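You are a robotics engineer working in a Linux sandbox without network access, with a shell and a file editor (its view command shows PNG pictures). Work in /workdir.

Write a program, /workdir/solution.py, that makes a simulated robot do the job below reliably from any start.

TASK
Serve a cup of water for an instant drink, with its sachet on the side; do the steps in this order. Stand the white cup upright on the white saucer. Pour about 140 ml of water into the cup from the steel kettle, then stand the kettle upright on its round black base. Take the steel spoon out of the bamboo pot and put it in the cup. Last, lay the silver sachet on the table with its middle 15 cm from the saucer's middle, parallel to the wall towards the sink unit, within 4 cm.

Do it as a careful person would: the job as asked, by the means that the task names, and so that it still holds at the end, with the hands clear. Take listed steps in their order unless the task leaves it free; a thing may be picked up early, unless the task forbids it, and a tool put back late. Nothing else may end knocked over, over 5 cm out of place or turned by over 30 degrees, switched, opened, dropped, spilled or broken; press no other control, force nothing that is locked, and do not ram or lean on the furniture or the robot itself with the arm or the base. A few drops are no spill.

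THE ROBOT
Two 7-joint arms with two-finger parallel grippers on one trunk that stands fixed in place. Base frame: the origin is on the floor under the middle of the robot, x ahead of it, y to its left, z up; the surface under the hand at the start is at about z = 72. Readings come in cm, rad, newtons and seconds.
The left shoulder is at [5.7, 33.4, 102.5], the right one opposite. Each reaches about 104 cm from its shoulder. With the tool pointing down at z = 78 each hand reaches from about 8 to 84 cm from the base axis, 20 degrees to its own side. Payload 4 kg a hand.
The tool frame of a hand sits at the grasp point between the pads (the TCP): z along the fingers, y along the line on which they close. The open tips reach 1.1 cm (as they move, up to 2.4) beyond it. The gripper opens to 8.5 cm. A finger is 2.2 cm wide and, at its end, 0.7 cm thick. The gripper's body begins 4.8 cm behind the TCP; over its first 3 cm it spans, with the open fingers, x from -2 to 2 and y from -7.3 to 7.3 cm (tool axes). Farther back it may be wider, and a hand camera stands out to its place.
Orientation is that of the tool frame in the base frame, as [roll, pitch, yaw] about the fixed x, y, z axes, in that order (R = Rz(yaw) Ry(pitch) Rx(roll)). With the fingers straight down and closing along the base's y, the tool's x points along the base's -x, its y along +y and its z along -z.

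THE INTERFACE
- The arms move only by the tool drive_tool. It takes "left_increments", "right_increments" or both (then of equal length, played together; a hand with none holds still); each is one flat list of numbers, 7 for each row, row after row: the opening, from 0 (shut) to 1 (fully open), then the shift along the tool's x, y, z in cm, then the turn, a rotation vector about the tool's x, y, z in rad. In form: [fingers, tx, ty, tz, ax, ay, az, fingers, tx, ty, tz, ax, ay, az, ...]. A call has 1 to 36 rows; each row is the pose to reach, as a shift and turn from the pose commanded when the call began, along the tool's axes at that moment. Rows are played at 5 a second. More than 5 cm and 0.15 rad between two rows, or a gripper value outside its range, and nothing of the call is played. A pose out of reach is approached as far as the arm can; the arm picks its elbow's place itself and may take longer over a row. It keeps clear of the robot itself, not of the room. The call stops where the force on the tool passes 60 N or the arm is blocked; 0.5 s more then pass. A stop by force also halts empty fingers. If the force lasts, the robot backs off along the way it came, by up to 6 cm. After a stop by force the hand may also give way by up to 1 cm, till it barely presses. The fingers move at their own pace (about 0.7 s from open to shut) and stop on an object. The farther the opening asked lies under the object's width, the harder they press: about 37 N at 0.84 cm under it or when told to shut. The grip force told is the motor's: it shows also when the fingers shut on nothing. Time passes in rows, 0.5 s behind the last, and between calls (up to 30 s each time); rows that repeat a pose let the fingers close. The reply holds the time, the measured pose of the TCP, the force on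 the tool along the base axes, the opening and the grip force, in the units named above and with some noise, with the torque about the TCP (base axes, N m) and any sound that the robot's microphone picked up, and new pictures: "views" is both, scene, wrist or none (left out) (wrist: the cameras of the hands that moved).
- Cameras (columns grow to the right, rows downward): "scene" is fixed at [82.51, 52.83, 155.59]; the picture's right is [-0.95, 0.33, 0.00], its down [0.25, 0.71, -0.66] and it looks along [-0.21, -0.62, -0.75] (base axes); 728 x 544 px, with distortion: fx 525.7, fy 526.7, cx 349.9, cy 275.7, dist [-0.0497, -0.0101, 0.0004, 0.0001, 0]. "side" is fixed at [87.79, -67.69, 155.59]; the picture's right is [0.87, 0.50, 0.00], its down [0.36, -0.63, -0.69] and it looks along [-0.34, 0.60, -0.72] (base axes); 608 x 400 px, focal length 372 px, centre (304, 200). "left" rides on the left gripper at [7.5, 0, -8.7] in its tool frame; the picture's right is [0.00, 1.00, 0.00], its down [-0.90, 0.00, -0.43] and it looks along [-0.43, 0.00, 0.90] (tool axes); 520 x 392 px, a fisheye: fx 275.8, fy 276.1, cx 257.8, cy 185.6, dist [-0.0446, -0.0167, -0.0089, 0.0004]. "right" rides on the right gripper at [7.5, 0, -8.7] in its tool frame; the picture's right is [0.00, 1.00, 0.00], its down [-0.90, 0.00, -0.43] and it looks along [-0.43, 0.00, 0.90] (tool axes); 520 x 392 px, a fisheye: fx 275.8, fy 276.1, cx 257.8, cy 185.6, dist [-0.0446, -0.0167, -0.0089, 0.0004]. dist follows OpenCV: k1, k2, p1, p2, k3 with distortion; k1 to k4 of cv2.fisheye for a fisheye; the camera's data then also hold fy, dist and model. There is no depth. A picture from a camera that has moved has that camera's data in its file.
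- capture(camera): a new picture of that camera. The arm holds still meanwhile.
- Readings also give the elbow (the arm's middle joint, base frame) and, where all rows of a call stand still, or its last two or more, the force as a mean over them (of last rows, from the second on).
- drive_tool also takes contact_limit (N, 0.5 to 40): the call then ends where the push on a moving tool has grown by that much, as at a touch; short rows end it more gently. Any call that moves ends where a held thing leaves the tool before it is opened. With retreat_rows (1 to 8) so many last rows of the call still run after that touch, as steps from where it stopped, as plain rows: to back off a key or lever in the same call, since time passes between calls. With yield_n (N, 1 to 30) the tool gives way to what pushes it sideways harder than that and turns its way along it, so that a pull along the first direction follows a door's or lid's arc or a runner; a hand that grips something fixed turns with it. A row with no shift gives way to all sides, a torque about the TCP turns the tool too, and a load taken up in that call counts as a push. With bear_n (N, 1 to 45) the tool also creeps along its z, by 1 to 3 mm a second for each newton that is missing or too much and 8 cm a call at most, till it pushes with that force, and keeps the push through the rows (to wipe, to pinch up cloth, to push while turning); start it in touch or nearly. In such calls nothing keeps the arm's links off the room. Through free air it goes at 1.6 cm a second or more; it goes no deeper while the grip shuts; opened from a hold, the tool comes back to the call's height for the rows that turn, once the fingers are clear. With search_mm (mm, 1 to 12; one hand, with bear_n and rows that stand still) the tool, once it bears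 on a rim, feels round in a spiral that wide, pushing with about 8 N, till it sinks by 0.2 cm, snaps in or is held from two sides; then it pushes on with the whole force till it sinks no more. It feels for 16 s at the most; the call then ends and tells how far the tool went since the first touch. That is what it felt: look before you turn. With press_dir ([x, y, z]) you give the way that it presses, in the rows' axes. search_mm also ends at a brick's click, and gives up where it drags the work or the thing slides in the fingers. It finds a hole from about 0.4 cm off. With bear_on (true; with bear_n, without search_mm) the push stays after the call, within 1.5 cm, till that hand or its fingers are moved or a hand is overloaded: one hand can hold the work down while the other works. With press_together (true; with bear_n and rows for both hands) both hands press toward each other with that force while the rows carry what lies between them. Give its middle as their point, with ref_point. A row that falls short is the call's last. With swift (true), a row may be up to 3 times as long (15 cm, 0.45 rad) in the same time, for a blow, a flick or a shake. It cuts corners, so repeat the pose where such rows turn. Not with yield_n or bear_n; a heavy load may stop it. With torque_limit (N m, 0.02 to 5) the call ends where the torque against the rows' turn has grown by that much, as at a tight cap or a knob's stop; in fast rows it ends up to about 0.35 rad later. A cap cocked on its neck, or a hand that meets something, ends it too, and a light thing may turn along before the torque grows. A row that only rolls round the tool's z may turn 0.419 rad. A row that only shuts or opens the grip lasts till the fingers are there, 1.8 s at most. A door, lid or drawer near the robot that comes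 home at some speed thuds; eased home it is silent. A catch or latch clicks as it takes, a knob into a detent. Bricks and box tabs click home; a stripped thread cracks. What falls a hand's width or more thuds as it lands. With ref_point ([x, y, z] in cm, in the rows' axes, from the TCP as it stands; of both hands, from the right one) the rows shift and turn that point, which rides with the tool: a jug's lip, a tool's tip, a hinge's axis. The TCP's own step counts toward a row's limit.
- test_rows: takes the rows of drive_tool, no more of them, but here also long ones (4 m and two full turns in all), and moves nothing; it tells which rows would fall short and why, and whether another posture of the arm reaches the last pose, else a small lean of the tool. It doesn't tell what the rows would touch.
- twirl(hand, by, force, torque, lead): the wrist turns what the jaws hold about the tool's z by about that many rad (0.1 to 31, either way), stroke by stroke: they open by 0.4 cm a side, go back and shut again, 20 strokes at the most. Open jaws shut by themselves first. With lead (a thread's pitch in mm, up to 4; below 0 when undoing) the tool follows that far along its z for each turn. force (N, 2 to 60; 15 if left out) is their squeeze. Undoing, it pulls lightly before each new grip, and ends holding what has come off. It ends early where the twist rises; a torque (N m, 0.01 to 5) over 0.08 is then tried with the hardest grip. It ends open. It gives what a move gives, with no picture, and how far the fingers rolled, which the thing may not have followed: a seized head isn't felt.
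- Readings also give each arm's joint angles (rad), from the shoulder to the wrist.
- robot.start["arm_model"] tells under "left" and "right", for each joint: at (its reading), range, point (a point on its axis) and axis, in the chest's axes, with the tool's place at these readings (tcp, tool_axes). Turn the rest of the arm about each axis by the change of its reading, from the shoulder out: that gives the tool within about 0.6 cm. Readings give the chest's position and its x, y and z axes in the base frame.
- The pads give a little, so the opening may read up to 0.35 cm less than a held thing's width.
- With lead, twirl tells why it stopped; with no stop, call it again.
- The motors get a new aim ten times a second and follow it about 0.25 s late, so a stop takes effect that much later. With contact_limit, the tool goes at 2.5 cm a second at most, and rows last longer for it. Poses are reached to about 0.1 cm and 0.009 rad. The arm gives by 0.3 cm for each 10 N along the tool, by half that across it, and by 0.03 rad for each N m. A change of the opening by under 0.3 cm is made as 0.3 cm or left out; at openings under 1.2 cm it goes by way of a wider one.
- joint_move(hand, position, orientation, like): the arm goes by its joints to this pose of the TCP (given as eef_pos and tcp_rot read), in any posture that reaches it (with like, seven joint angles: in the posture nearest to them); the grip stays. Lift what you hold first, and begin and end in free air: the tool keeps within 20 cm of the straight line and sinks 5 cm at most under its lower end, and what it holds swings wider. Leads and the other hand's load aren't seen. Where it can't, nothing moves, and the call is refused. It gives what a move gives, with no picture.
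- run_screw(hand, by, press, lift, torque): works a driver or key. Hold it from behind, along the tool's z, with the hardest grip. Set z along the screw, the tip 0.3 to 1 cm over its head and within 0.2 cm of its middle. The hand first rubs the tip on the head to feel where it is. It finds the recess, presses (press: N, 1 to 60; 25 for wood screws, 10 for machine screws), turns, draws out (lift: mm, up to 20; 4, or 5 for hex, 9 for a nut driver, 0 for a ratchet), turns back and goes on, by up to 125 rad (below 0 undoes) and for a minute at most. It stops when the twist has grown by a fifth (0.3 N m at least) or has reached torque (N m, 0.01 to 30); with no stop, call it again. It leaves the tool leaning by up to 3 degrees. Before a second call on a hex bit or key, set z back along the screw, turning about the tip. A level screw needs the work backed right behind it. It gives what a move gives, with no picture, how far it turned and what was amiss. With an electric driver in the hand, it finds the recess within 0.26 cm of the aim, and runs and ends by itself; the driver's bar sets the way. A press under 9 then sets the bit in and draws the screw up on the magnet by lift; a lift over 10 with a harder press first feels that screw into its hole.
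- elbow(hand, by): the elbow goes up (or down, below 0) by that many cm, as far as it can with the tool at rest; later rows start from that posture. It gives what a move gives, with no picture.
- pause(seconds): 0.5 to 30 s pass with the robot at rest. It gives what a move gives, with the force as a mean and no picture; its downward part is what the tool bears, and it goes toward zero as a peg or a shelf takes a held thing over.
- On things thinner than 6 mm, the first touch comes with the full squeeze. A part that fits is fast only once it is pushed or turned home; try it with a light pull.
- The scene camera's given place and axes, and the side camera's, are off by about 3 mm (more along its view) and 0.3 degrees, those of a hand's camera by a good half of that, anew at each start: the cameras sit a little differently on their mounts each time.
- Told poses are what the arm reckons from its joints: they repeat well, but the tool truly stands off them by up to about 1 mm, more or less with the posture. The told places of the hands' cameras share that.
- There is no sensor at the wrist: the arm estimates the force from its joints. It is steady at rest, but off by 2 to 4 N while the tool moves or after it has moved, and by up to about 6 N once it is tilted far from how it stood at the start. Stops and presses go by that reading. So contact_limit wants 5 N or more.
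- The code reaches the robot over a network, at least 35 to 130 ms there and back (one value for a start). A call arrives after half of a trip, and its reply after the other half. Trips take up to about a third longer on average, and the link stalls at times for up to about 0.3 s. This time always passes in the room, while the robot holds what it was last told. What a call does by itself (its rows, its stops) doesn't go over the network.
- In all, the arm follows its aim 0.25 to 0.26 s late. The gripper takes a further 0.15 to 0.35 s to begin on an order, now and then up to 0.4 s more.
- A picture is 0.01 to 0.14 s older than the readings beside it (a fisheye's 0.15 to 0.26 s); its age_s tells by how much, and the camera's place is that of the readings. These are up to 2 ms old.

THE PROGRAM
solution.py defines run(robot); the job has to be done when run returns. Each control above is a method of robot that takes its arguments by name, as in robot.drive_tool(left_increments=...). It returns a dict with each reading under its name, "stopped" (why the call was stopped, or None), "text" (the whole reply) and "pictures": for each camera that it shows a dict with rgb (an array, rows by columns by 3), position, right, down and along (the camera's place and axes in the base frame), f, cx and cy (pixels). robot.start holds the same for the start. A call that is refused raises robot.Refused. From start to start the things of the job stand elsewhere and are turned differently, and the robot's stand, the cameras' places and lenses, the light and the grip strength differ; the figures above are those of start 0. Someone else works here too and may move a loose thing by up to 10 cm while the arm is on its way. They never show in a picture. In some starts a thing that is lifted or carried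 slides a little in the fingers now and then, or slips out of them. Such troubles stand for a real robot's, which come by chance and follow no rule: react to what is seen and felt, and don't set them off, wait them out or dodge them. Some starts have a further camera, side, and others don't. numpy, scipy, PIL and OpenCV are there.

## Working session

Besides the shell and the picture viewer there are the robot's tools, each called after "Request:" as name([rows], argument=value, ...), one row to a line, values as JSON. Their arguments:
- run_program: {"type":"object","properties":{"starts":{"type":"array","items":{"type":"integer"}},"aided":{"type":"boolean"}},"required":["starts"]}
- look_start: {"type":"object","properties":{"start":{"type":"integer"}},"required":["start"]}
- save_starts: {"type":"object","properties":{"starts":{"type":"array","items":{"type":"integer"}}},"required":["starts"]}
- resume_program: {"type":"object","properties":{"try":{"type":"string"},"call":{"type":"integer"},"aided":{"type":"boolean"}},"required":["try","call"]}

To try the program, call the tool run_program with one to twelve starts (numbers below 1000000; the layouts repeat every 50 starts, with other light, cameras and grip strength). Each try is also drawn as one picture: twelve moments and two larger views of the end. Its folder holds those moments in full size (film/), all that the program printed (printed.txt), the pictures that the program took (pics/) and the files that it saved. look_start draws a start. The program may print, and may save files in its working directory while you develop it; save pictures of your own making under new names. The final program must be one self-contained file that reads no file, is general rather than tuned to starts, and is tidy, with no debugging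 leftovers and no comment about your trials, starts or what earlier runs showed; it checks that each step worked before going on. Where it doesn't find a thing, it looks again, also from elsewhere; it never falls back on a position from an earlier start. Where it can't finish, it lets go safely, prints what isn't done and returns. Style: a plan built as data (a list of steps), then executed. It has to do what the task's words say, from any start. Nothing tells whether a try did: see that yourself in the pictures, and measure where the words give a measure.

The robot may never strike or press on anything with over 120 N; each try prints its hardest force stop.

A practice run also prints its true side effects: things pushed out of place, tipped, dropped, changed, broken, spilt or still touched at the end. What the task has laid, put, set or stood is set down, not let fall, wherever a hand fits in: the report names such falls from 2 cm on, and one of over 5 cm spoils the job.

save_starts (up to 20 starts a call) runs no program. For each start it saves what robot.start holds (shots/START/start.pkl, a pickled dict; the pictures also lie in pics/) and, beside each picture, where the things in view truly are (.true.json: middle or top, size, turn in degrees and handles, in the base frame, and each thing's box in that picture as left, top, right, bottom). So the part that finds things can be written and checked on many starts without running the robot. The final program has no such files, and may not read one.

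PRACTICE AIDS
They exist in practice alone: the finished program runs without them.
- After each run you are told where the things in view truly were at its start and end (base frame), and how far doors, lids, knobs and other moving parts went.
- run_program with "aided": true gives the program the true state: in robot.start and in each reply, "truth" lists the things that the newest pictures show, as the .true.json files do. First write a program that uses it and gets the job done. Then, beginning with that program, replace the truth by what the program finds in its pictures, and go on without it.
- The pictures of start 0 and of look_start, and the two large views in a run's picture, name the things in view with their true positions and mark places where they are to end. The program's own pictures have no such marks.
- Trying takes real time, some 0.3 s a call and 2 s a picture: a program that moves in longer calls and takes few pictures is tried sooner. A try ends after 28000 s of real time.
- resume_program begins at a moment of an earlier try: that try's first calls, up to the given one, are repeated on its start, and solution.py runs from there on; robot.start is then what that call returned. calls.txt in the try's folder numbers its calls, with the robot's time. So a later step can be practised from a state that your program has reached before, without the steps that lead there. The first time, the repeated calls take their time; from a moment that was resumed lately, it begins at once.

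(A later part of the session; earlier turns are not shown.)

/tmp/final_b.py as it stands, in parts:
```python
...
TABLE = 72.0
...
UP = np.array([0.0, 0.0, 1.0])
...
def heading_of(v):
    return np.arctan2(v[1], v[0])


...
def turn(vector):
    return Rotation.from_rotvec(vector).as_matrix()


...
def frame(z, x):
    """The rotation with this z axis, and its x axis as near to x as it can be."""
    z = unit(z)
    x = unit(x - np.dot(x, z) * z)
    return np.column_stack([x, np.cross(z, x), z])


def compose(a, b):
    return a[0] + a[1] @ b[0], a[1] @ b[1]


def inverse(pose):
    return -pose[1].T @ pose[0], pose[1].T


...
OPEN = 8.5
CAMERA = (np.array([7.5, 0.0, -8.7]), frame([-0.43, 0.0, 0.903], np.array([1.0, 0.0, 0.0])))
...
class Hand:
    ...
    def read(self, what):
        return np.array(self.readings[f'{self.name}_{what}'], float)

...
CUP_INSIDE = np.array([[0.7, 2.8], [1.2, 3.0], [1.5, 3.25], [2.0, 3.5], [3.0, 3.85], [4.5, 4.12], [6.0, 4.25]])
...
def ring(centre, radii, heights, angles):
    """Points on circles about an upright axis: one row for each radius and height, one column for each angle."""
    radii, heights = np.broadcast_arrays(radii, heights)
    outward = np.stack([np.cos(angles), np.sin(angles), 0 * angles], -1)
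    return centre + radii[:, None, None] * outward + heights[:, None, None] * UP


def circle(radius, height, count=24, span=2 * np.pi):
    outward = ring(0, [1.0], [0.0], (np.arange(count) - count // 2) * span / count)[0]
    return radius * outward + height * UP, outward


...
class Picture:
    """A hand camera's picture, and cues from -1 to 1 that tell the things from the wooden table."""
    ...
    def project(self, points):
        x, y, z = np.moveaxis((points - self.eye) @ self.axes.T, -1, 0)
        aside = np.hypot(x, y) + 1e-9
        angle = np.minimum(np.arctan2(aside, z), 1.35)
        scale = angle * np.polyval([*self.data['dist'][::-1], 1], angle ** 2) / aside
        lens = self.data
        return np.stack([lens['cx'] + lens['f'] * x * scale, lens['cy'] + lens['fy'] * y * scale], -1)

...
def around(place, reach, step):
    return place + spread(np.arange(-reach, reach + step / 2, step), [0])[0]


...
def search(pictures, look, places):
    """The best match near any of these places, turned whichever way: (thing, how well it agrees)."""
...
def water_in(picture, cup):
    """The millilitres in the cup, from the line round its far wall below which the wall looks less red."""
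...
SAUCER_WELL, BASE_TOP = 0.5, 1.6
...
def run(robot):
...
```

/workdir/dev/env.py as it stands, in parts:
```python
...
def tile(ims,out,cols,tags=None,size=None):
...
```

```bash
cd /workdir; cat dev/ends.py; ls runs/049_start323 runs/049_start323/film; ls runs/049_start323/pics | head -5; ls runs/049_start323/pics | wc -l; cat runs/049_start323/pics/010*json | head -40 | tr -d ' \n' | cut -c1-700; python3 dev/ends.py 049
```

```text
"""last picture of the cup in each try of a run: python3 dev/ends.py RUN"""
exec(open('/workdir/dev/env.py').read())
ims=[];tags=[]
for r in sorted(glob.glob(f'/workdir/runs/{sys.argv[1]}_start*')):
    f=sorted(glob.glob(r+'/film/*'))[-1]; im=cv2.imread(f)[:,:,::-1].astype(float)
    ims.append(im*min(2.2,105/im.mean())); tags.append(r.split('start')[1])
print(f,im.shape)
tile(ims,'/tmp/v.png',4,tags,(390,291))
runs/049_start323:
calls.txt
film
film.png
pics
printed.txt
solution.py

runs/049_start323/film:
00_0s.png
01_24s.png
02_47s.png
03_75s.png
04_104s.png
05_131s.png
06_164s.png
07_203s.png
08_260s.png
09_323s.png
10_402s.png
11_488s.png
000_left.json
000_left.png
000_right.json
000_right.png
000_scene.json
156
/workdir/runs/049_start334/film/11_460s.png (400, 640, 3)cat: 'runs/049_start323/pics/010*json': No such file or directory
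```

View /tmp/v.png

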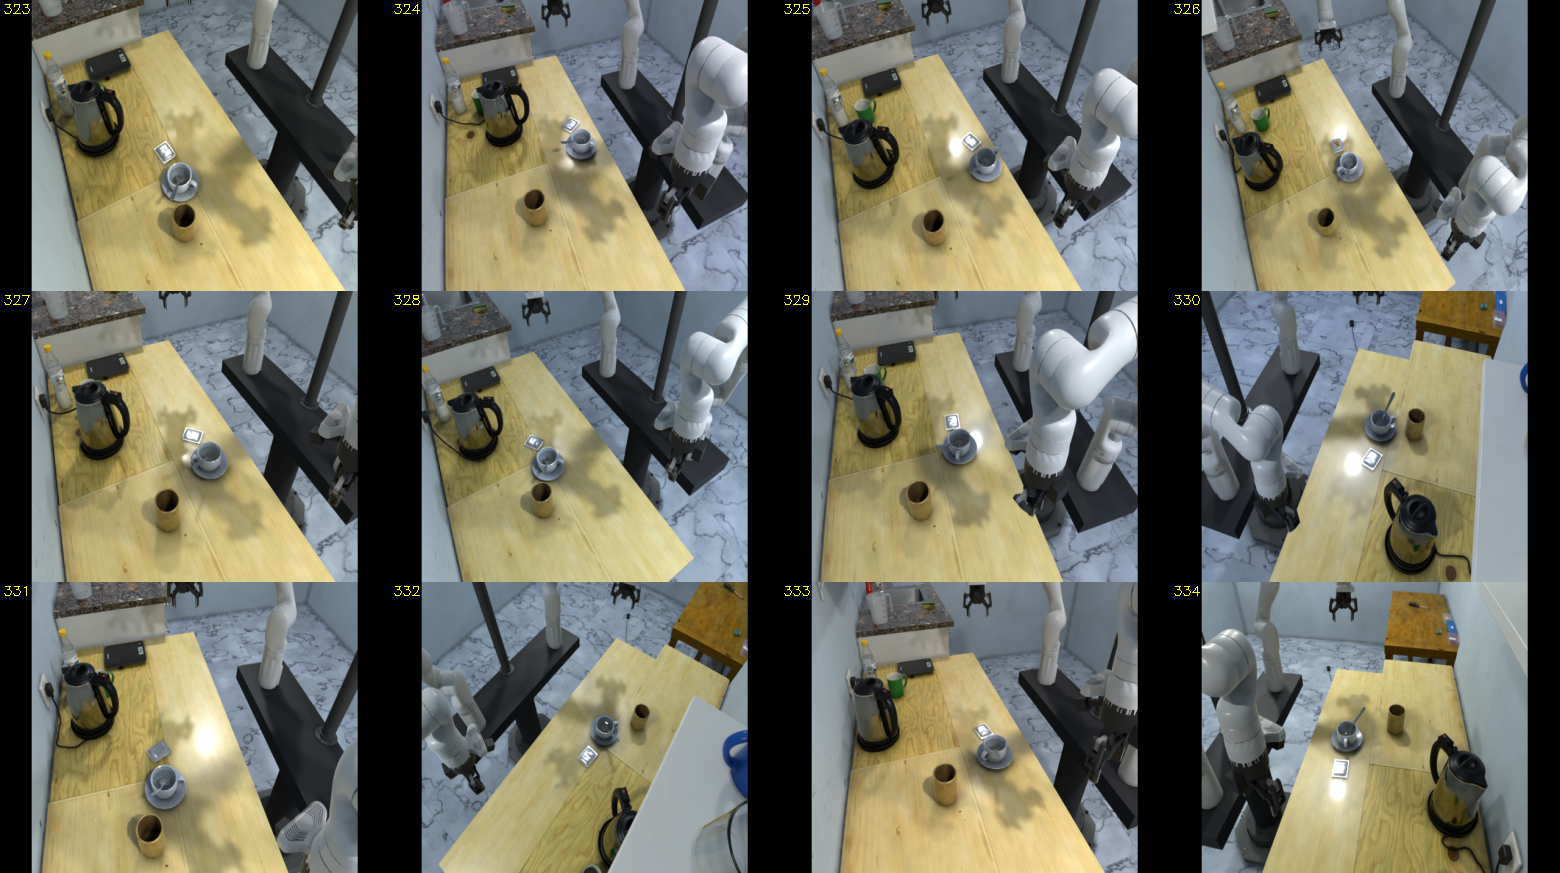

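```bash
cd /workdir; ls runs/049_start323/pics | sed -n '20,26p'; f=$(ls runs/049_start323/pics/*left.json | sed -n 20p); cat $f | tr -d ' \n' | cut -c1-600; echo
cat > dev/water.py <<'EOF'
"""water level in the check picture of each try of an unaided run: python3 dev/water.py RUN"""
exec(open('/workdir/dev/env.py').read())
def load(f):
    d=json.load(open(f)); d['rgb']=cv2.imread(f[:-4]+'png')[:,:,::-1]
    eye=np.array(d['position']); ax=np.array([d['right'],d['down'],d['along']])
    cam=(eye,frame(ax[2],-ax[1])); return Picture(d,compose(cam,inverse(CAMERA)),OPEN)
hs=np.arange(0.7,5.75,0.05); vol=np.cumsum(np.pi*np.interp(hs,*CUP_INSIDE.T)**2*0.05)
ims=[];tags=[]
for r in sorted(glob.glob(f'/workdir/runs/{sys.argv[1]}_start*')):
    fs=sorted(glob.glob(r+'/pics/*_left.json')); E=np.array([json.load(open(f))['position'] for f in fs])
    same=np.r_[False,np.linalg.norm(np.diff(E,axis=0),axis=1)<0.3]; run=np.zeros(len(fs),int)
    for i in range(1,len(fs)): run[i]=run[i-1]+1 if same[i] else 0
    i=max(k for k in range(len(fs)) if run[k]>5)+1; p=load(fs[i]); d=p.axes.T@turn([0,0,0])[2]
    guess=p.eye+24*(frame(p.axes[2],-p.axes[1])@turn([0,0.15,0]))[:,2]; guess[2]=TABLE+SAUCER_WELL
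    cup=search([p],'rim',around(guess,4,0.25))[0].place; w=water_in(p,cup)
    c=p.project((cup+4*UP)[None])[0].astype(int); S=4; im=p.rgb[c[1]-62:c[1]+62,c[0]-62:c[0]+62]; im=cv2.resize(np.clip(im*170/np.percentile(im[40:84,40:84],70),0,255),None,fx=S,fy=S,interpolation=cv2.INTER_CUBIC).clip(0,255).astype(np.uint8)
    for ml,col in ((110,(255,0,0)),(140,(0,255,0)),(170,(255,0,0))):
        h=np.interp(ml,vol,hs); pts=ring(cup,[np.interp(h,*CUP_INSIDE.T)],[h],heading_of(cup-p.eye)+np.array([-1.0,-0.35,0.35,1.0]))[0]
        for q in p.project(pts): cv2.circle(im,tuple(((q-c+62.5)*S).astype(int)),2,col,-1)
    ims.append(im); tags.append('%s %.0f ml'%(r.split('start')[1],w))
print(tags); tile(ims,'/tmp/v.png',6,tags,(270,270))
EOF
OMP_NUM_THREADS=1 python3 dev/water.py 049
```

```text
033_left.png
037_left.json
037_left.png
040_left.json
040_left.png
044_left.json
044_left.png
{"position":[58.96,17.15,94.48],"right":[-0.7649,-0.6441,0.002],"down":[-0.5388,0.6381,-0.5499],"along":[0.3529,-0.4218,-0.8352],"f":275.8,"cx":257.8,"cy":185.6,"fy":276.1,"dist":[-0.0446,-0.0167,-0.0089,0.0004],"model":"fisheye","age_s":0.168}

['323 133 ml', '324 139 ml', '325 141 ml', '326 21 ml', '327 133 ml', '328 141 ml', '329 139 ml', '330 141 ml', '331 131 ml', '332 152 ml', '333 146 ml', '334 139 ml']
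```

View /tmp/v.png

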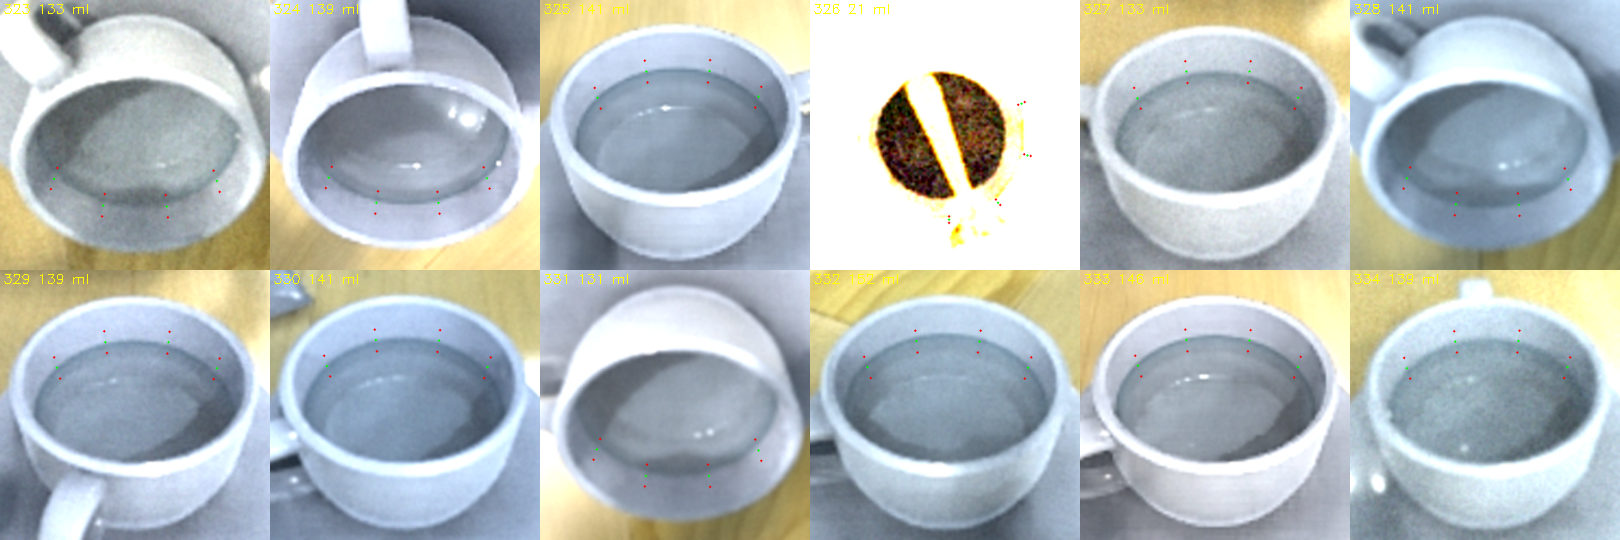

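```bash
cd /workdir; python3 - <<'EOF'
import glob,json
for f in sorted(glob.glob('runs/049_start326/pics/*_left.json')):
    d=json.load(open(f)); print(f.split('/')[-1][:3],[round(x) for x in d['position']],end='; ')
EOF
echo; grep -c capture runs/049_start326/calls.txt; ls runs/049_start326/pics/*.png | wc -l; sed -n 150,200p runs/049_start326/calls.txt | awk '{printf "%s:%s:%s ",$1,$2,substr($4,1,4)}'
```

```text
000 [34, 20, 120]; 007 [46, 22, 122]; 012 [46, 22, 122]; 033 [75, 15, 106]; 036 [75, 15, 112]; 069 [54, -5, 98]; 072 [43, 35, 102]; 078 [40, 28, 87]; 082 [52, -13, 93]; 090 [54, -4, 98]; 091 [54, -4, 98]; 130 [54, 12, 94]; 132 [54, 12, 94]; 134 [54, 12, 94]; 136 [54, 12, 94]; 138 [54, 12, 94]; 140 [54, 12, 94]; 142 [54, 12, 94]; 144 [54, 12, 94]; 146 [54, 12, 94]; 148 [54, 12, 94]; 150 [54, 12, 94]; 152 [54, 12, 94]; 154 [54, 12, 94]; 156 [54, 12, 94]; 159 [54, 12, 94]; 161 [54, 12, 94]; 163 [54, 12, 94]; 165 [54, 12, 94]; 167 [54, 12, 94]; 169 [54, 12, 94]; 171 [54, 12, 94]; 173 [54, 12, 94]; 175 [54, 12, 94]; 177 [54, 12, 94]; 179 [54, 12, 94]; 181 [54, 12, 94]; 183 [54, 12, 94]; 185 [54, 12, 94]; 188 [54, 12, 94]; 190 [54, 12, 94]; 192 [54, 12, 94]; 207 [54, 12, 94]; 256 [75, 15, 106]; 260 [75, 15, 112]; 276 [54, -5, 98]; 277 [54, -5, 98]; 280 [56, 35, 98]; 286 [64, 28, 90]; 297 [54, -4, 109]; 327 [40, 12, 124]; 330 [40, 12, 124]; 
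78
82
150:219.9:driv 151:219.9:capt 152:220.7:driv 153:220.8:capt 154:221.5:driv 155:221.6:capt 156:222.3:driv 157:222.3:capt 158:223.1:driv 159:223.2:capt 160:223.9:driv 161:224.0:capt 162:224.7:driv 163:224.8:capt 164:225.5:driv 165:225.6:capt 166:228.1:driv 167:234.5:driv 168:238.0:driv 169:242.2:driv 170:244.9:driv 171:247.5:driv 172:249.0:driv 173:252.7:driv 174:254.3:driv 175:258.9:driv 176:263.1:driv 177:263.8:driv 178:263.9:capt 179:268.2:driv 180:273.0:driv 181:273.8:driv 182:273.8:capt 183:276.7:driv 184:277.4:driv 185:277.5:capt 186:281.4:driv 187:282.1:driv 188:288.4:driv 189:291.6:driv 190:291.6:capt 191:294.0:driv 192:296.3:driv 193:298.5:driv 194:302.6:driv 195:305.5:driv 196:307.0:driv 197:310.8:driv 198:312.3:driv 199:316.0:join 200:318.2:join 
```

```bash
cd /workdir; sed -i 's/i=max(k for k in range(len(fs)) if run\[k\]>5)+1;/i=max(k for k in range(len(fs)) if run[k]>5); i+=np.linalg.norm(E[i+1]-E[i])<25 and E[i+1][2]<101;/' dev/water.py; OMP_NUM_THREADS=1 python3 dev/water.py 044; OMP_NUM_THREADS=1 python3 dev/water.py 049; python3 -c "
import cv2; im=cv2.imread('/tmp/v.png'); cv2.imwrite('/tmp/v.png',im[:270,810:1080])"
```

```text
['311 131 ml', '312 141 ml', '313 144 ml', '314 141 ml', '315 146 ml', '316 139 ml', '317 144 ml', '318 139 ml', '319 133 ml', '320 136 ml', '321 144 ml', '322 144 ml']
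['323 133 ml', '324 139 ml', '325 141 ml', '326 133 ml', '327 133 ml', '328 141 ml', '329 139 ml', '330 141 ml', '331 131 ml', '332 152 ml', '333 146 ml', '334 139 ml']
```

View /tmp/v.png

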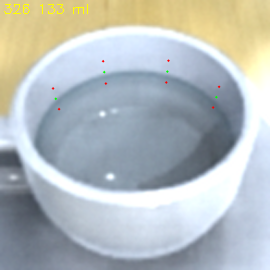

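Request:
run_program(starts=[335,336,337,338,339,340,341,342,343,344,345,346])

```text
start 335: the program ran to its end; ended at 446 s after 269 calls; force stops 0; side effects: none; picture: runs/050_start335/film.png
truly, at the start (base frame, cm): cup middle [57.4, 43.3, 75.0], turned 87.0 degrees; saucer middle [55.1, 19.1, 72.9], turned -90.0 degrees; electric kettle middle [49.8, -31.4, 82.9], turned 50.0 degrees; kettle base top [95.9, -17.1, 73.6], turned -118.0 degrees; spoon middle [73.7, 21.1, 79.9], turned 142.0 degrees; drink sachet middle [74.1, -3.8, 72.5], turned -12.0 degrees; pale worktable top top [72.7, -9.0, 72.0], turned -90.0 degrees; kettle switch middle [54.3, -25.9, 93.7], turned to 0.0 degrees (shut 0.0, open 14.0); kettle lid middle [47.5, -34.1, 92.6], turned to -0.0 degrees (shut 0.0, open 78.0); tear strip middle [75.0, 0.2, 72.5], turned -12.0 degrees; bamboo pot middle [75.0, 20.0, 77.0], turned -90.0 degrees
truly, at the end (base frame, cm): cup middle [55.5, 20.4, 75.5], turned 87.0 degrees; saucer middle [55.1, 19.1, 72.9], turned -90.0 degrees; electric kettle middle [93.2, -14.8, 84.5], turned 138.0 degrees; kettle base top [95.9, -17.1, 73.6], turned -118.0 degrees; spoon middle [59.8, 19.9, 78.2], turned -166.0 degrees; drink sachet middle [55.9, 3.3, 72.5], turned 33.0 degrees; pale worktable top top [72.7, -9.0, 72.0], turned -90.0 degrees
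truly, parts that move: kettle switch turns from 0 (shut) to 14 (open) degrees: 0 at the start, 0 to 0 on the way, 0 at the end; kettle lid turns from 0 (shut) to 78 (open) degrees: -0 at the start, -0 to -0 on the way, -0 at the end
The cup is served.

start 336: the program ran to its end; ended at 504 s after 339 calls; force stops 0; side effects: none; picture: runs/050_start336/film.png
truly, at the start (base frame, cm): cup middle [60.9, 40.5, 75.0], turned 113.0 degrees; saucer middle [63.5, 6.1, 72.9], turned -90.0 degrees; electric kettle middle [50.3, -31.7, 82.9], turned 173.0 degrees; kettle base top [87.3, -22.9, 73.6], turned -166.0 degrees; spoon middle [73.7, 21.1, 79.9], turned 142.0 degrees; drink sachet middle [87.4, 11.1, 72.5], turned 81.0 degrees; pale worktable top top [72.7, -9.0, 72.0], turned -90.0 degrees; kettle switch middle [43.2, -30.9, 93.7], turned to 0.0 degrees (shut 0.0, open 14.0); kettle lid middle [53.7, -32.1, 92.6], turned to -0.0 degrees (shut 0.0, open 78.0)
truly, at the end (base frame, cm): cup middle [63.4, 7.2, 75.5], turned 111.0 degrees; saucer middle [63.5, 6.1, 72.9], turned -90.0 degrees; electric kettle middle [84.1, -21.9, 84.5], turned 158.0 degrees; kettle base top [87.3, -22.9, 73.6], turned -166.0 degrees; spoon middle [65.7, 9.8, 78.1], turned -118.0 degrees; drink sachet middle [63.9, -8.6, 72.5], turned 126.0 degrees; pale worktable top top [72.7, -9.0, 72.0], turned -90.0 degrees
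truly, parts that move: kettle switch turns from 0 (shut) to 14 (open) degrees: 0 at the start, 0 to 0 on the way, 0 at the end; kettle lid turns from 0 (shut) to 78 (open) degrees: -0 at the start, -0 to -0 on the way, -0 at the end
Trouble while trying to stand the cup on the saucer: the cup seems to have moved.
Trouble while trying to put the spoon in the cup: left hand: stopped in row 12 (left hand): the held thing left the tool; the commanded pose is now the measured one.
The cup is served.

start 337: the program ran to its end; ended at 452 s after 296 calls; force stops 0; side effects: none; picture: runs/050_start337/film.png
truly, at the start (base frame, cm): cup middle [43.8, 30.7, 75.0], turned -83.0 degrees; saucer middle [53.3, 7.9, 72.9], turned -90.0 degrees; electric kettle middle [45.9, -21.9, 82.9], turned 9.0 degrees; kettle base top [93.8, -31.9, 73.6], turned -51.0 degrees; spoon middle [73.7, 21.1, 79.9], turned 142.0 degrees; drink sachet middle [68.3, -17.3, 72.5], turned -73.0 degrees; pale worktable top top [72.7, -9.0, 72.0], turned -90.0 degrees; kettle switch middle [53.0, -20.8, 93.7], turned to 0.0 degrees (shut 0.0, open 14.0); kettle lid middle [42.4, -22.4, 92.6], turned to -0.0 degrees (shut 0.0, open 78.0); tear strip middle [72.3, -16.1, 72.5], turned -73.0 degrees; bamboo pot middle [75.0, 20.0, 77.0], turned -90.0 degrees
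truly, at the end (base frame, cm): cup middle [53.5, 6.4, 75.5], turned -85.0 degrees; saucer middle [53.3, 7.9, 72.9], turned -90.0 degrees; electric kettle middle [91.1, -29.8, 84.5], turned 137.0 degrees; kettle base top [93.8, -31.9, 73.6], turned -51.0 degrees; spoon middle [57.2, 9.6, 78.1], turned -154.0 degrees; drink sachet middle [53.2, -7.6, 72.5], turned -29.0 degrees; pale worktable top top [72.7, -9.0, 72.0], turned -90.0 degrees
truly, parts that move: kettle switch turns from 0 (shut) to 14 (open) degrees: 0 at the start, 0 to 0 on the way, 0 at the end; kettle lid turns from 0 (shut) to 78 (open) degrees: -0 at the start, -0 to -0 on the way, -0 at the end
Trouble while trying to put the spoon in the cup: left hand: stopped in row 6 (left hand): the held thing left the tool; the commanded pose is now the measured one.
The cup is served.

start 338: the program ran to its end; ended at 450 s after 274 calls; force stops 0; side effects: none; picture: runs/050_start338/film.png
truly, at the start (base frame, cm): cup middle [63.8, 35.2, 75.0], turned 23.0 degrees; saucer middle [52.5, 5.5, 72.9], turned -90.0 degrees; electric kettle middle [48.2, -28.2, 82.9], turned 128.0 degrees; kettle base top [100.9, -22.7, 73.6], turned -6.0 degrees; spoon middle [73.7, 21.1, 79.9], turned 142.0 degrees; drink sachet middle [86.1, 0.4, 72.5], turned -60.0 degrees; pale worktable top top [72.7, -9.0, 72.0], turned -90.0 degrees; kettle switch middle [43.8, -22.6, 93.7], turned to 0.0 degrees (shut 0.0, open 14.0); kettle lid middle [50.3, -31.0, 92.6], turned to -0.0 degrees (shut 0.0, open 78.0)
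truly, at the end (base frame, cm): cup middle [53.7, 5.9, 75.5], turned 25.0 degrees; saucer middle [52.5, 5.5, 72.9], turned -90.0 degrees; electric kettle middle [99.4, -20.2, 84.5], turned 126.0 degrees; kettle base top [101.0, -22.8, 73.6], turned -5.0 degrees; spoon middle [53.8, 9.5, 78.1], turned -110.0 degrees; drink sachet middle [52.9, -9.9, 72.5], turned 30.0 degrees; pale worktable top top [72.7, -9.0, 72.0], turned -90.0 degrees
truly, parts that move: kettle switch turns from 0 (shut) to 14 (open) degrees: 0 at the start, 0 to 0 on the way, 0 at the end; kettle lid turns from 0 (shut) to 78 (open) degrees: -0 at the start, -0 to -0 on the way, -0 at the end
The cup is served.

start 339: the program ran to its end; ended at 407 s after 269 calls; force stops 0; side effects: none; picture: runs/050_start339/film.png
truly, at the start (base frame, cm): cup middle [39.2, 22.5, 75.0], turned -148.0 degrees; saucer middle [43.8, -3.5, 72.9], turned -90.0 degrees; electric kettle middle [43.2, -30.3, 82.9], turned 92.0 degrees; kettle base top [78.8, -36.9, 73.6], turned 8.0 degrees; spoon middle [58.7, 16.1, 79.9], turned 142.0 degrees; drink sachet middle [58.6, -17.8, 72.5], turned -33.0 degrees; pale worktable top top [57.7, -14.0, 72.0], turned -90.0 degrees; kettle switch middle [43.0, -23.2, 93.7], turned to 0.0 degrees (shut 0.0, open 14.0); kettle lid middle [43.3, -33.8, 92.6], turned to -0.0 degrees (shut 0.0, open 78.0); bamboo pot middle [60.0, 15.0, 77.0], turned -90.0 degrees; tear strip middle [60.8, -14.4, 72.5], turned -33.0 degrees
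truly, at the end (base frame, cm): cup middle [42.8, -4.3, 75.5], turned -147.0 degrees; saucer middle [43.8, -3.5, 72.9], turned -90.0 degrees; electric kettle middle [75.7, -35.3, 84.5], turned 148.0 degrees; kettle base top [78.8, -36.9, 73.6], turned 8.0 degrees; spoon middle [46.8, -0.2, 78.2], turned -137.0 degrees; drink sachet middle [44.1, -19.3, 72.5], turned 12.0 degrees; pale worktable top top [57.7, -14.0, 72.0], turned -90.0 degrees; kettle switch middle [69.6, -31.6, 95.4], turned to 0.0 degrees (shut 0.0, open 14.0); kettle lid middle [78.7, -37.2, 94.2], turned to -0.0 degrees (shut 0.0, open 78.0); mug middle [73.0, -52.0, 76.7], turned -150.0 degrees; kitchen scale middle [62.0, -75.0, 72.9], turned -90.0 degrees; kitchen scale tare button middle [53.4, -80.5, 73.9], slid to -0.0 (shut 0.0, open 0.2)
truly, parts that move: kettle switch turns from 0 (shut) to 14 (open) degrees: 0 at the start, 0 to 0 on the way, 0 at the end; kettle lid turns from 0 (shut) to 78 (open) degrees: -0 at the start, -0 to -0 on the way, -0 at the end; kitchen scale tare button slides from 0 (shut) to 2 (open) mm: -0 at the start, -0 to -0 on the way, -0 at the end
The cup is served.

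start 340: the program ran to its end; ended at 693 s after 413 calls; force stops 0; side effects: none; picture: runs/050_start340/film.png
truly, at the start (base frame, cm): cup middle [60.2, 39.4, 75.0], turned 166.0 degrees; saucer middle [51.2, 6.5, 72.9], turned -90.0 degrees; electric kettle middle [52.9, -19.1, 82.9], turned -59.0 degrees; kettle base top [87.7, -25.2, 73.6], turned -17.0 degrees; spoon middle [73.7, 21.1, 79.9], turned 142.0 degrees; drink sachet middle [92.0, -14.2, 73.4], turned 173.0 degrees; pale worktable top top [72.7, -9.0, 72.0], turned -90.0 degrees; kettle lid middle [51.1, -16.1, 92.6], turned to -0.0 degrees (shut 0.0, open 78.0); kettle switch middle [56.5, -25.3, 93.7], turned to 0.0 degrees (shut 0.0, open 14.0); bamboo pot middle [75.0, 20.0, 77.0], turned -90.0 degrees
truly, at the end (base frame, cm): cup middle [49.8, 6.5, 75.5], turned 167.0 degrees; saucer middle [51.2, 6.5, 72.9], turned -90.0 degrees; electric kettle middle [84.6, -24.1, 84.5], turned 158.0 degrees; kettle base top [87.7, -25.2, 73.6], turned -17.0 degrees; spoon middle [53.2, 10.2, 78.2], turned -121.0 degrees; drink sachet middle [51.2, -8.2, 72.5], turned 179.0 degrees; pale worktable top top [72.7, -9.0, 72.0], turned -90.0 degrees
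truly, parts that move: kettle lid turns from 0 (shut) to 78 (open) degrees: -0 at the start, -0 to -0 on the way, -0 at the end; kettle switch turns from 0 (shut) to 14 (open) degrees: 0 at the start, 0 to 0 on the way, 0 at the end; kitchen scale tare button slides from 0 (shut) to 2 (open) mm: -0 at the start, -0 to -0 on the way, -0 at the end
The cup is served.

start 341: the program ran to its end; ended at 476 s after 275 calls; force stops 0; side effects: none; picture: runs/050_start341/film.png
truly, at the start (base frame, cm): cup middle [51.7, 24.3, 75.0], turned 109.0 degrees; saucer middle [58.3, -4.4, 72.9], turned -90.0 degrees; electric kettle middle [47.5, -29.6, 82.9], turned -40.0 degrees; kettle base top [93.8, -36.9, 73.6], turned -18.0 degrees; spoon middle [73.7, 16.1, 79.9], turned 142.0 degrees; drink sachet middle [86.7, -20.5, 72.5], turned 32.0 degrees; pale worktable top top [72.7, -14.0, 72.0], turned -90.0 degrees; kettle lid middle [44.8, -27.3, 92.6], turned to -0.0 degrees (shut 0.0, open 78.0); kettle switch middle [53.0, -34.2, 93.7], turned to 0.0 degrees (shut 0.0, open 14.0)
truly, at the end (base frame, cm): cup middle [58.2, -3.2, 75.5], turned 108.0 degrees; saucer middle [58.3, -4.4, 72.9], turned -90.0 degrees; electric kettle middle [91.1, -34.6, 84.5], turned 138.0 degrees; kettle base top [93.8, -36.9, 73.6], turned -18.0 degrees; spoon middle [60.4, -1.0, 79.1], turned -113.0 degrees; drink sachet middle [58.3, -20.4, 72.5], turned -15.0 degrees; pale worktable top top [72.7, -14.0, 72.0], turned -90.0 degrees
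truly, parts that move: kettle lid turns from 0 (shut) to 78 (open) degrees: -0 at the start, -0 to -0 on the way, -0 at the end; kettle switch turns from 0 (shut) to 14 (open) degrees: 0 at the start, 0 to 0 on the way, 0 at the end
The cup is served.

start 342: the program ran to its end; ended at 469 s after 297 calls; force stops 0; side effects: none; picture: runs/050_start342/film.png
truly, at the start (base frame, cm): cup middle [42.6, 10.0, 75.0], turned 142.0 degrees; saucer middle [58.6, 8.5, 72.9], turned -90.0 degrees; electric kettle middle [56.9, -36.1, 82.9], turned -117.0 degrees; kettle base top [87.0, -13.6, 73.6], turned -67.0 degrees; spoon middle [73.7, 26.1, 79.9], turned 142.0 degrees; drink sachet middle [84.6, 8.4, 72.5], turned -95.0 degrees; pale worktable top top [72.7, -4.0, 72.0], turned -90.0 degrees; kettle lid middle [58.5, -33.0, 92.6], turned to -0.0 degrees (shut 0.0, open 78.0); kettle switch middle [53.7, -42.5, 93.7], turned to 0.0 degrees (shut 0.0, open 14.0)
truly, at the end (base frame, cm): cup middle [57.7, 9.2, 75.5], turned 142.0 degrees; saucer middle [58.6, 8.5, 72.9], turned -90.0 degrees; electric kettle middle [83.7, -12.4, 84.5], turned 158.0 degrees; kettle base top [87.0, -13.6, 73.6], turned -67.0 degrees; spoon middle [62.9, 9.4, 78.1], turned -168.0 degrees; drink sachet middle [59.1, -6.2, 72.5], turned 130.0 degrees; pale worktable top top [72.7, -4.0, 72.0], turned -90.0 degrees; kitchen scale tare button middle [68.4, -70.5, 73.9], slid to -0.0 (shut 0.0, open 0.2)
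truly, parts that move: kettle lid turns from 0 (shut) to 78 (open) degrees: -0 at the start, -0 to -0 on the way, -0 at the end; kettle switch turns from 0 (shut) to 14 (open) degrees: 0 at the start, 0 to 0 on the way, 0 at the end; kitchen scale tare button slides from 0 (shut) to 2 (open) mm: -0 at the start, -0 to -0 on the way, -0 at the end
Trouble while trying to stand the cup on the saucer: the cup seems to have moved.
The cup is served.

start 343: the program ran to its end; ended at 480 s after 300 calls; force stops 0; side effects: none; picture: runs/050_start343/film.png
truly, at the start (base frame, cm): cup middle [38.4, 44.3, 75.0], turned 27.0 degrees; saucer middle [37.8, 21.2, 72.9], turned -90.0 degrees; electric kettle middle [40.1, -31.9, 82.9], turned 122.0 degrees; kettle base top [87.1, -12.5, 73.6], turned -92.0 degrees; spoon middle [68.7, 21.1, 79.9], turned 142.0 degrees; drink sachet middle [68.4, -15.3, 72.5], turned -124.0 degrees; pale worktable top top [67.7, -9.0, 72.0], turned -90.0 degrees; kettle switch middle [36.3, -25.9, 93.7], turned to 0.0 degrees (shut 0.0, open 14.0); kettle lid middle [41.9, -34.9, 92.6], turned to -0.0 degrees (shut 0.0, open 78.0); bamboo pot middle [70.0, 20.0, 77.0], turned -90.0 degrees; tear strip middle [71.8, -17.6, 72.5], turned -124.0 degrees
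truly, at the end (base frame, cm): cup middle [38.9, 21.6, 75.5], turned 22.0 degrees; saucer middle [37.8, 21.2, 72.9], turned -90.0 degrees; electric kettle middle [84.4, -10.5, 84.5], turned 138.0 degrees; kettle base top [87.1, -12.5, 73.6], turned -92.0 degrees; spoon middle [39.1, 25.1, 78.1], turned -107.0 degrees; drink sachet middle [37.8, 5.7, 72.5], turned -33.0 degrees; pale worktable top top [67.7, -9.0, 72.0], turned -90.0 degrees; kitchen scale tare button middle [63.4, -75.5, 73.9], slid to -0.0 (shut 0.0, open 0.2)
truly, parts that move: kettle switch turns from 0 (shut) to 14 (open) degrees: 0 at the start, 0 to 0 on the way, 0 at the end; kettle lid turns from 0 (shut) to 78 (open) degrees: -0 at the start, -0 to -0 on the way, -0 at the end; kitchen scale tare button slides from 0 (shut) to 2 (open) mm: -0 at the start, -0 to -0 on the way, -0 at the end
The cup is served.

start 344: the program ran to its end; ended at 418 s after 263 calls; force stops 0; side effects: none; picture: runs/050_start344/film.png
truly, at the start (base frame, cm): cup middle [58.7, 40.4, 75.0], turned 35.0 degrees; saucer middle [46.5, 6.2, 72.9], turned -90.0 degrees; electric kettle middle [58.2, -38.5, 82.9], turned -139.0 degrees; kettle base top [97.6, -12.9, 73.6], turned 119.0 degrees; spoon middle [73.7, 21.1, 79.9], turned 141.0 degrees; drink sachet middle [85.4, 12.8, 72.5], turned -47.0 degrees; pale worktable top top [72.7, -9.0, 72.0], turned -90.0 degrees; kettle lid middle [60.9, -36.2, 92.6], turned to -0.0 degrees (shut 0.0, open 78.0); kettle switch middle [52.9, -43.2, 93.7], turned to 0.0 degrees (shut 0.0, open 14.0); bamboo pot middle [75.0, 20.0, 77.0], turned -90.0 degrees
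truly, at the end (base frame, cm): cup middle [47.6, 6.6, 75.5], turned 36.0 degrees; saucer middle [46.5, 6.2, 72.9], turned -90.0 degrees; electric kettle middle [95.0, -10.6, 84.8], turned 137.0 degrees; kettle base top [97.6, -13.0, 73.6], turned 119.0 degrees; spoon middle [47.3, 10.2, 78.2], turned -98.0 degrees; drink sachet middle [45.9, -9.0, 72.5], turned -91.0 degrees; pale worktable top top [72.7, -9.0, 72.0], turned -90.0 degrees
truly, parts that move: kettle lid turns from 0 (shut) to 78 (open) degrees: -0 at the start, -0 to -0 on the way, -0 at the end; kettle switch turns from 0 (shut) to 14 (open) degrees: 0 at the start, 0 to 0 on the way, 0 at the end; kitchen scale tare button slides from 0 (shut) to 2 (open) mm: -0 at the start, -0 to -0 on the way, -0 at the end
The cup is served.

start 345: the program ran to its end; ended at 416 s after 265 calls; force stops 0; side effects: none; picture: runs/050_start345/film.png
truly, at the start (base frame, cm): cup middle [47.0, 22.1, 75.0], turned -62.0 degrees; saucer middle [42.4, 4.0, 72.9], turned -90.0 degrees; electric kettle middle [57.1, -24.2, 82.9], turned -46.0 degrees; kettle base top [94.4, -15.8, 73.6], turned 113.0 degrees; spoon middle [73.7, 21.1, 79.9], turned 142.0 degrees; drink sachet middle [75.7, 2.4, 72.5], turned -37.0 degrees; pale worktable top top [72.7, -9.0, 72.0], turned -90.0 degrees; kettle lid middle [54.6, -21.6, 92.6], turned to -0.0 degrees (shut 0.0, open 78.0); kettle switch middle [62.0, -29.3, 93.7], turned to 0.0 degrees (shut 0.0, open 14.0); bamboo pot middle [75.0, 20.0, 77.0], turned -90.0 degrees
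truly, at the end (base frame, cm): cup middle [42.9, 2.5, 75.5], turned -66.0 degrees; saucer middle [42.4, 4.0, 72.9], turned -90.0 degrees; electric kettle middle [91.7, -13.5, 84.5], turned 139.0 degrees; kettle base top [94.4, -15.8, 73.6], turned 113.0 degrees; spoon middle [46.5, 4.6, 78.1], turned -167.0 degrees; drink sachet middle [42.7, -11.4, 72.5], turned 53.0 degrees; pale worktable top top [72.7, -9.0, 72.0], turned -90.0 degrees
truly, parts that move: kettle lid turns from 0 (shut) to 78 (open) degrees: -0 at the start, -0 to -0 on the way, -0 at the end; kettle switch turns from 0 (shut) to 14 (open) degrees: 0 at the start, 0 to 0 on the way, 0 at the end
The cup is served.

start 346: the program ran to its end; ended at 554 s after 353 calls; force stops 0; side effects: none; picture: runs/050_start346/film.png
truly, at the start (base frame, cm): cup middle [67.5, 37.0, 75.0], turned -62.0 degrees; saucer middle [43.3, 3.4, 72.9], turned -90.0 degrees; electric kettle middle [45.8, -19.9, 82.9], turned -3.0 degrees; kettle base top [92.9, -35.2, 74.2], turned 82.0 degrees; spoon middle [73.7, 16.1, 79.9], turned 142.0 degrees; drink sachet middle [64.3, -12.6, 72.5], turned 76.0 degrees; pale worktable top top [72.7, -14.0, 72.0], turned -90.0 degrees; kettle lid middle [42.2, -19.7, 92.6], turned to -0.0 degrees (shut 0.0, open 78.0); kettle switch middle [52.9, -20.2, 93.7], turned to 0.0 degrees (shut 0.0, open 14.0); bamboo pot middle [75.0, 15.0, 77.0], turned -90.0 degrees; tear strip middle [60.3, -11.6, 72.5], turned 76.0 degrees
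truly, at the end (base frame, cm): cup middle [44.3, 2.3, 75.5], turned -58.0 degrees; saucer middle [43.3, 3.4, 72.9], turned -90.0 degrees; electric kettle middle [90.5, -33.9, 85.4], turned 137.0 degrees; kettle base top [93.0, -35.2, 74.0], turned 81.0 degrees; spoon middle [47.3, 4.4, 79.2], turned -163.0 degrees; drink sachet middle [43.2, -12.3, 72.5], turned -14.0 degrees; pale worktable top top [72.7, -14.0, 72.0], turned -90.0 degrees
truly, parts that move: kettle lid turns from 0 (shut) to 78 (open) degrees: -0 at the start, -0 to -0 on the way, -0 at the end; kettle switch turns from 0 (shut) to 14 (open) degrees: 0 at the start, 0 to 0 on the way, -0 at the end
Trouble while trying to stand the cup on the saucer: the saucer seems to have moved.
Trouble while trying to put the spoon in the cup: left hand: stopped in row 12 (left hand): the held thing left the tool; the commanded pose is now the measured one.
Trouble while trying to put the spoon in the cup: left hand: stopped in row 4 (left hand): the held thing left the tool; the commanded pose is now the measured one.
The cup is served.
```

```bash
cd /workdir; cmp solution.py /tmp/final_b.py && echo same; export OMP_NUM_THREADS=1; python3 dev/water.py 050; cp /tmp/v.png /tmp/w.png; python3 dev/ends.py 050
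```

```text
same
['335 139 ml', '336 139 ml', '337 146 ml', '338 136 ml', '339 139 ml', '340 146 ml', '341 128 ml', '342 149 ml', '343 141 ml', '344 144 ml', '345 144 ml', '346 144 ml']
/workdir/runs/050_start346/film/11_554s.png (400, 640, 3)
```

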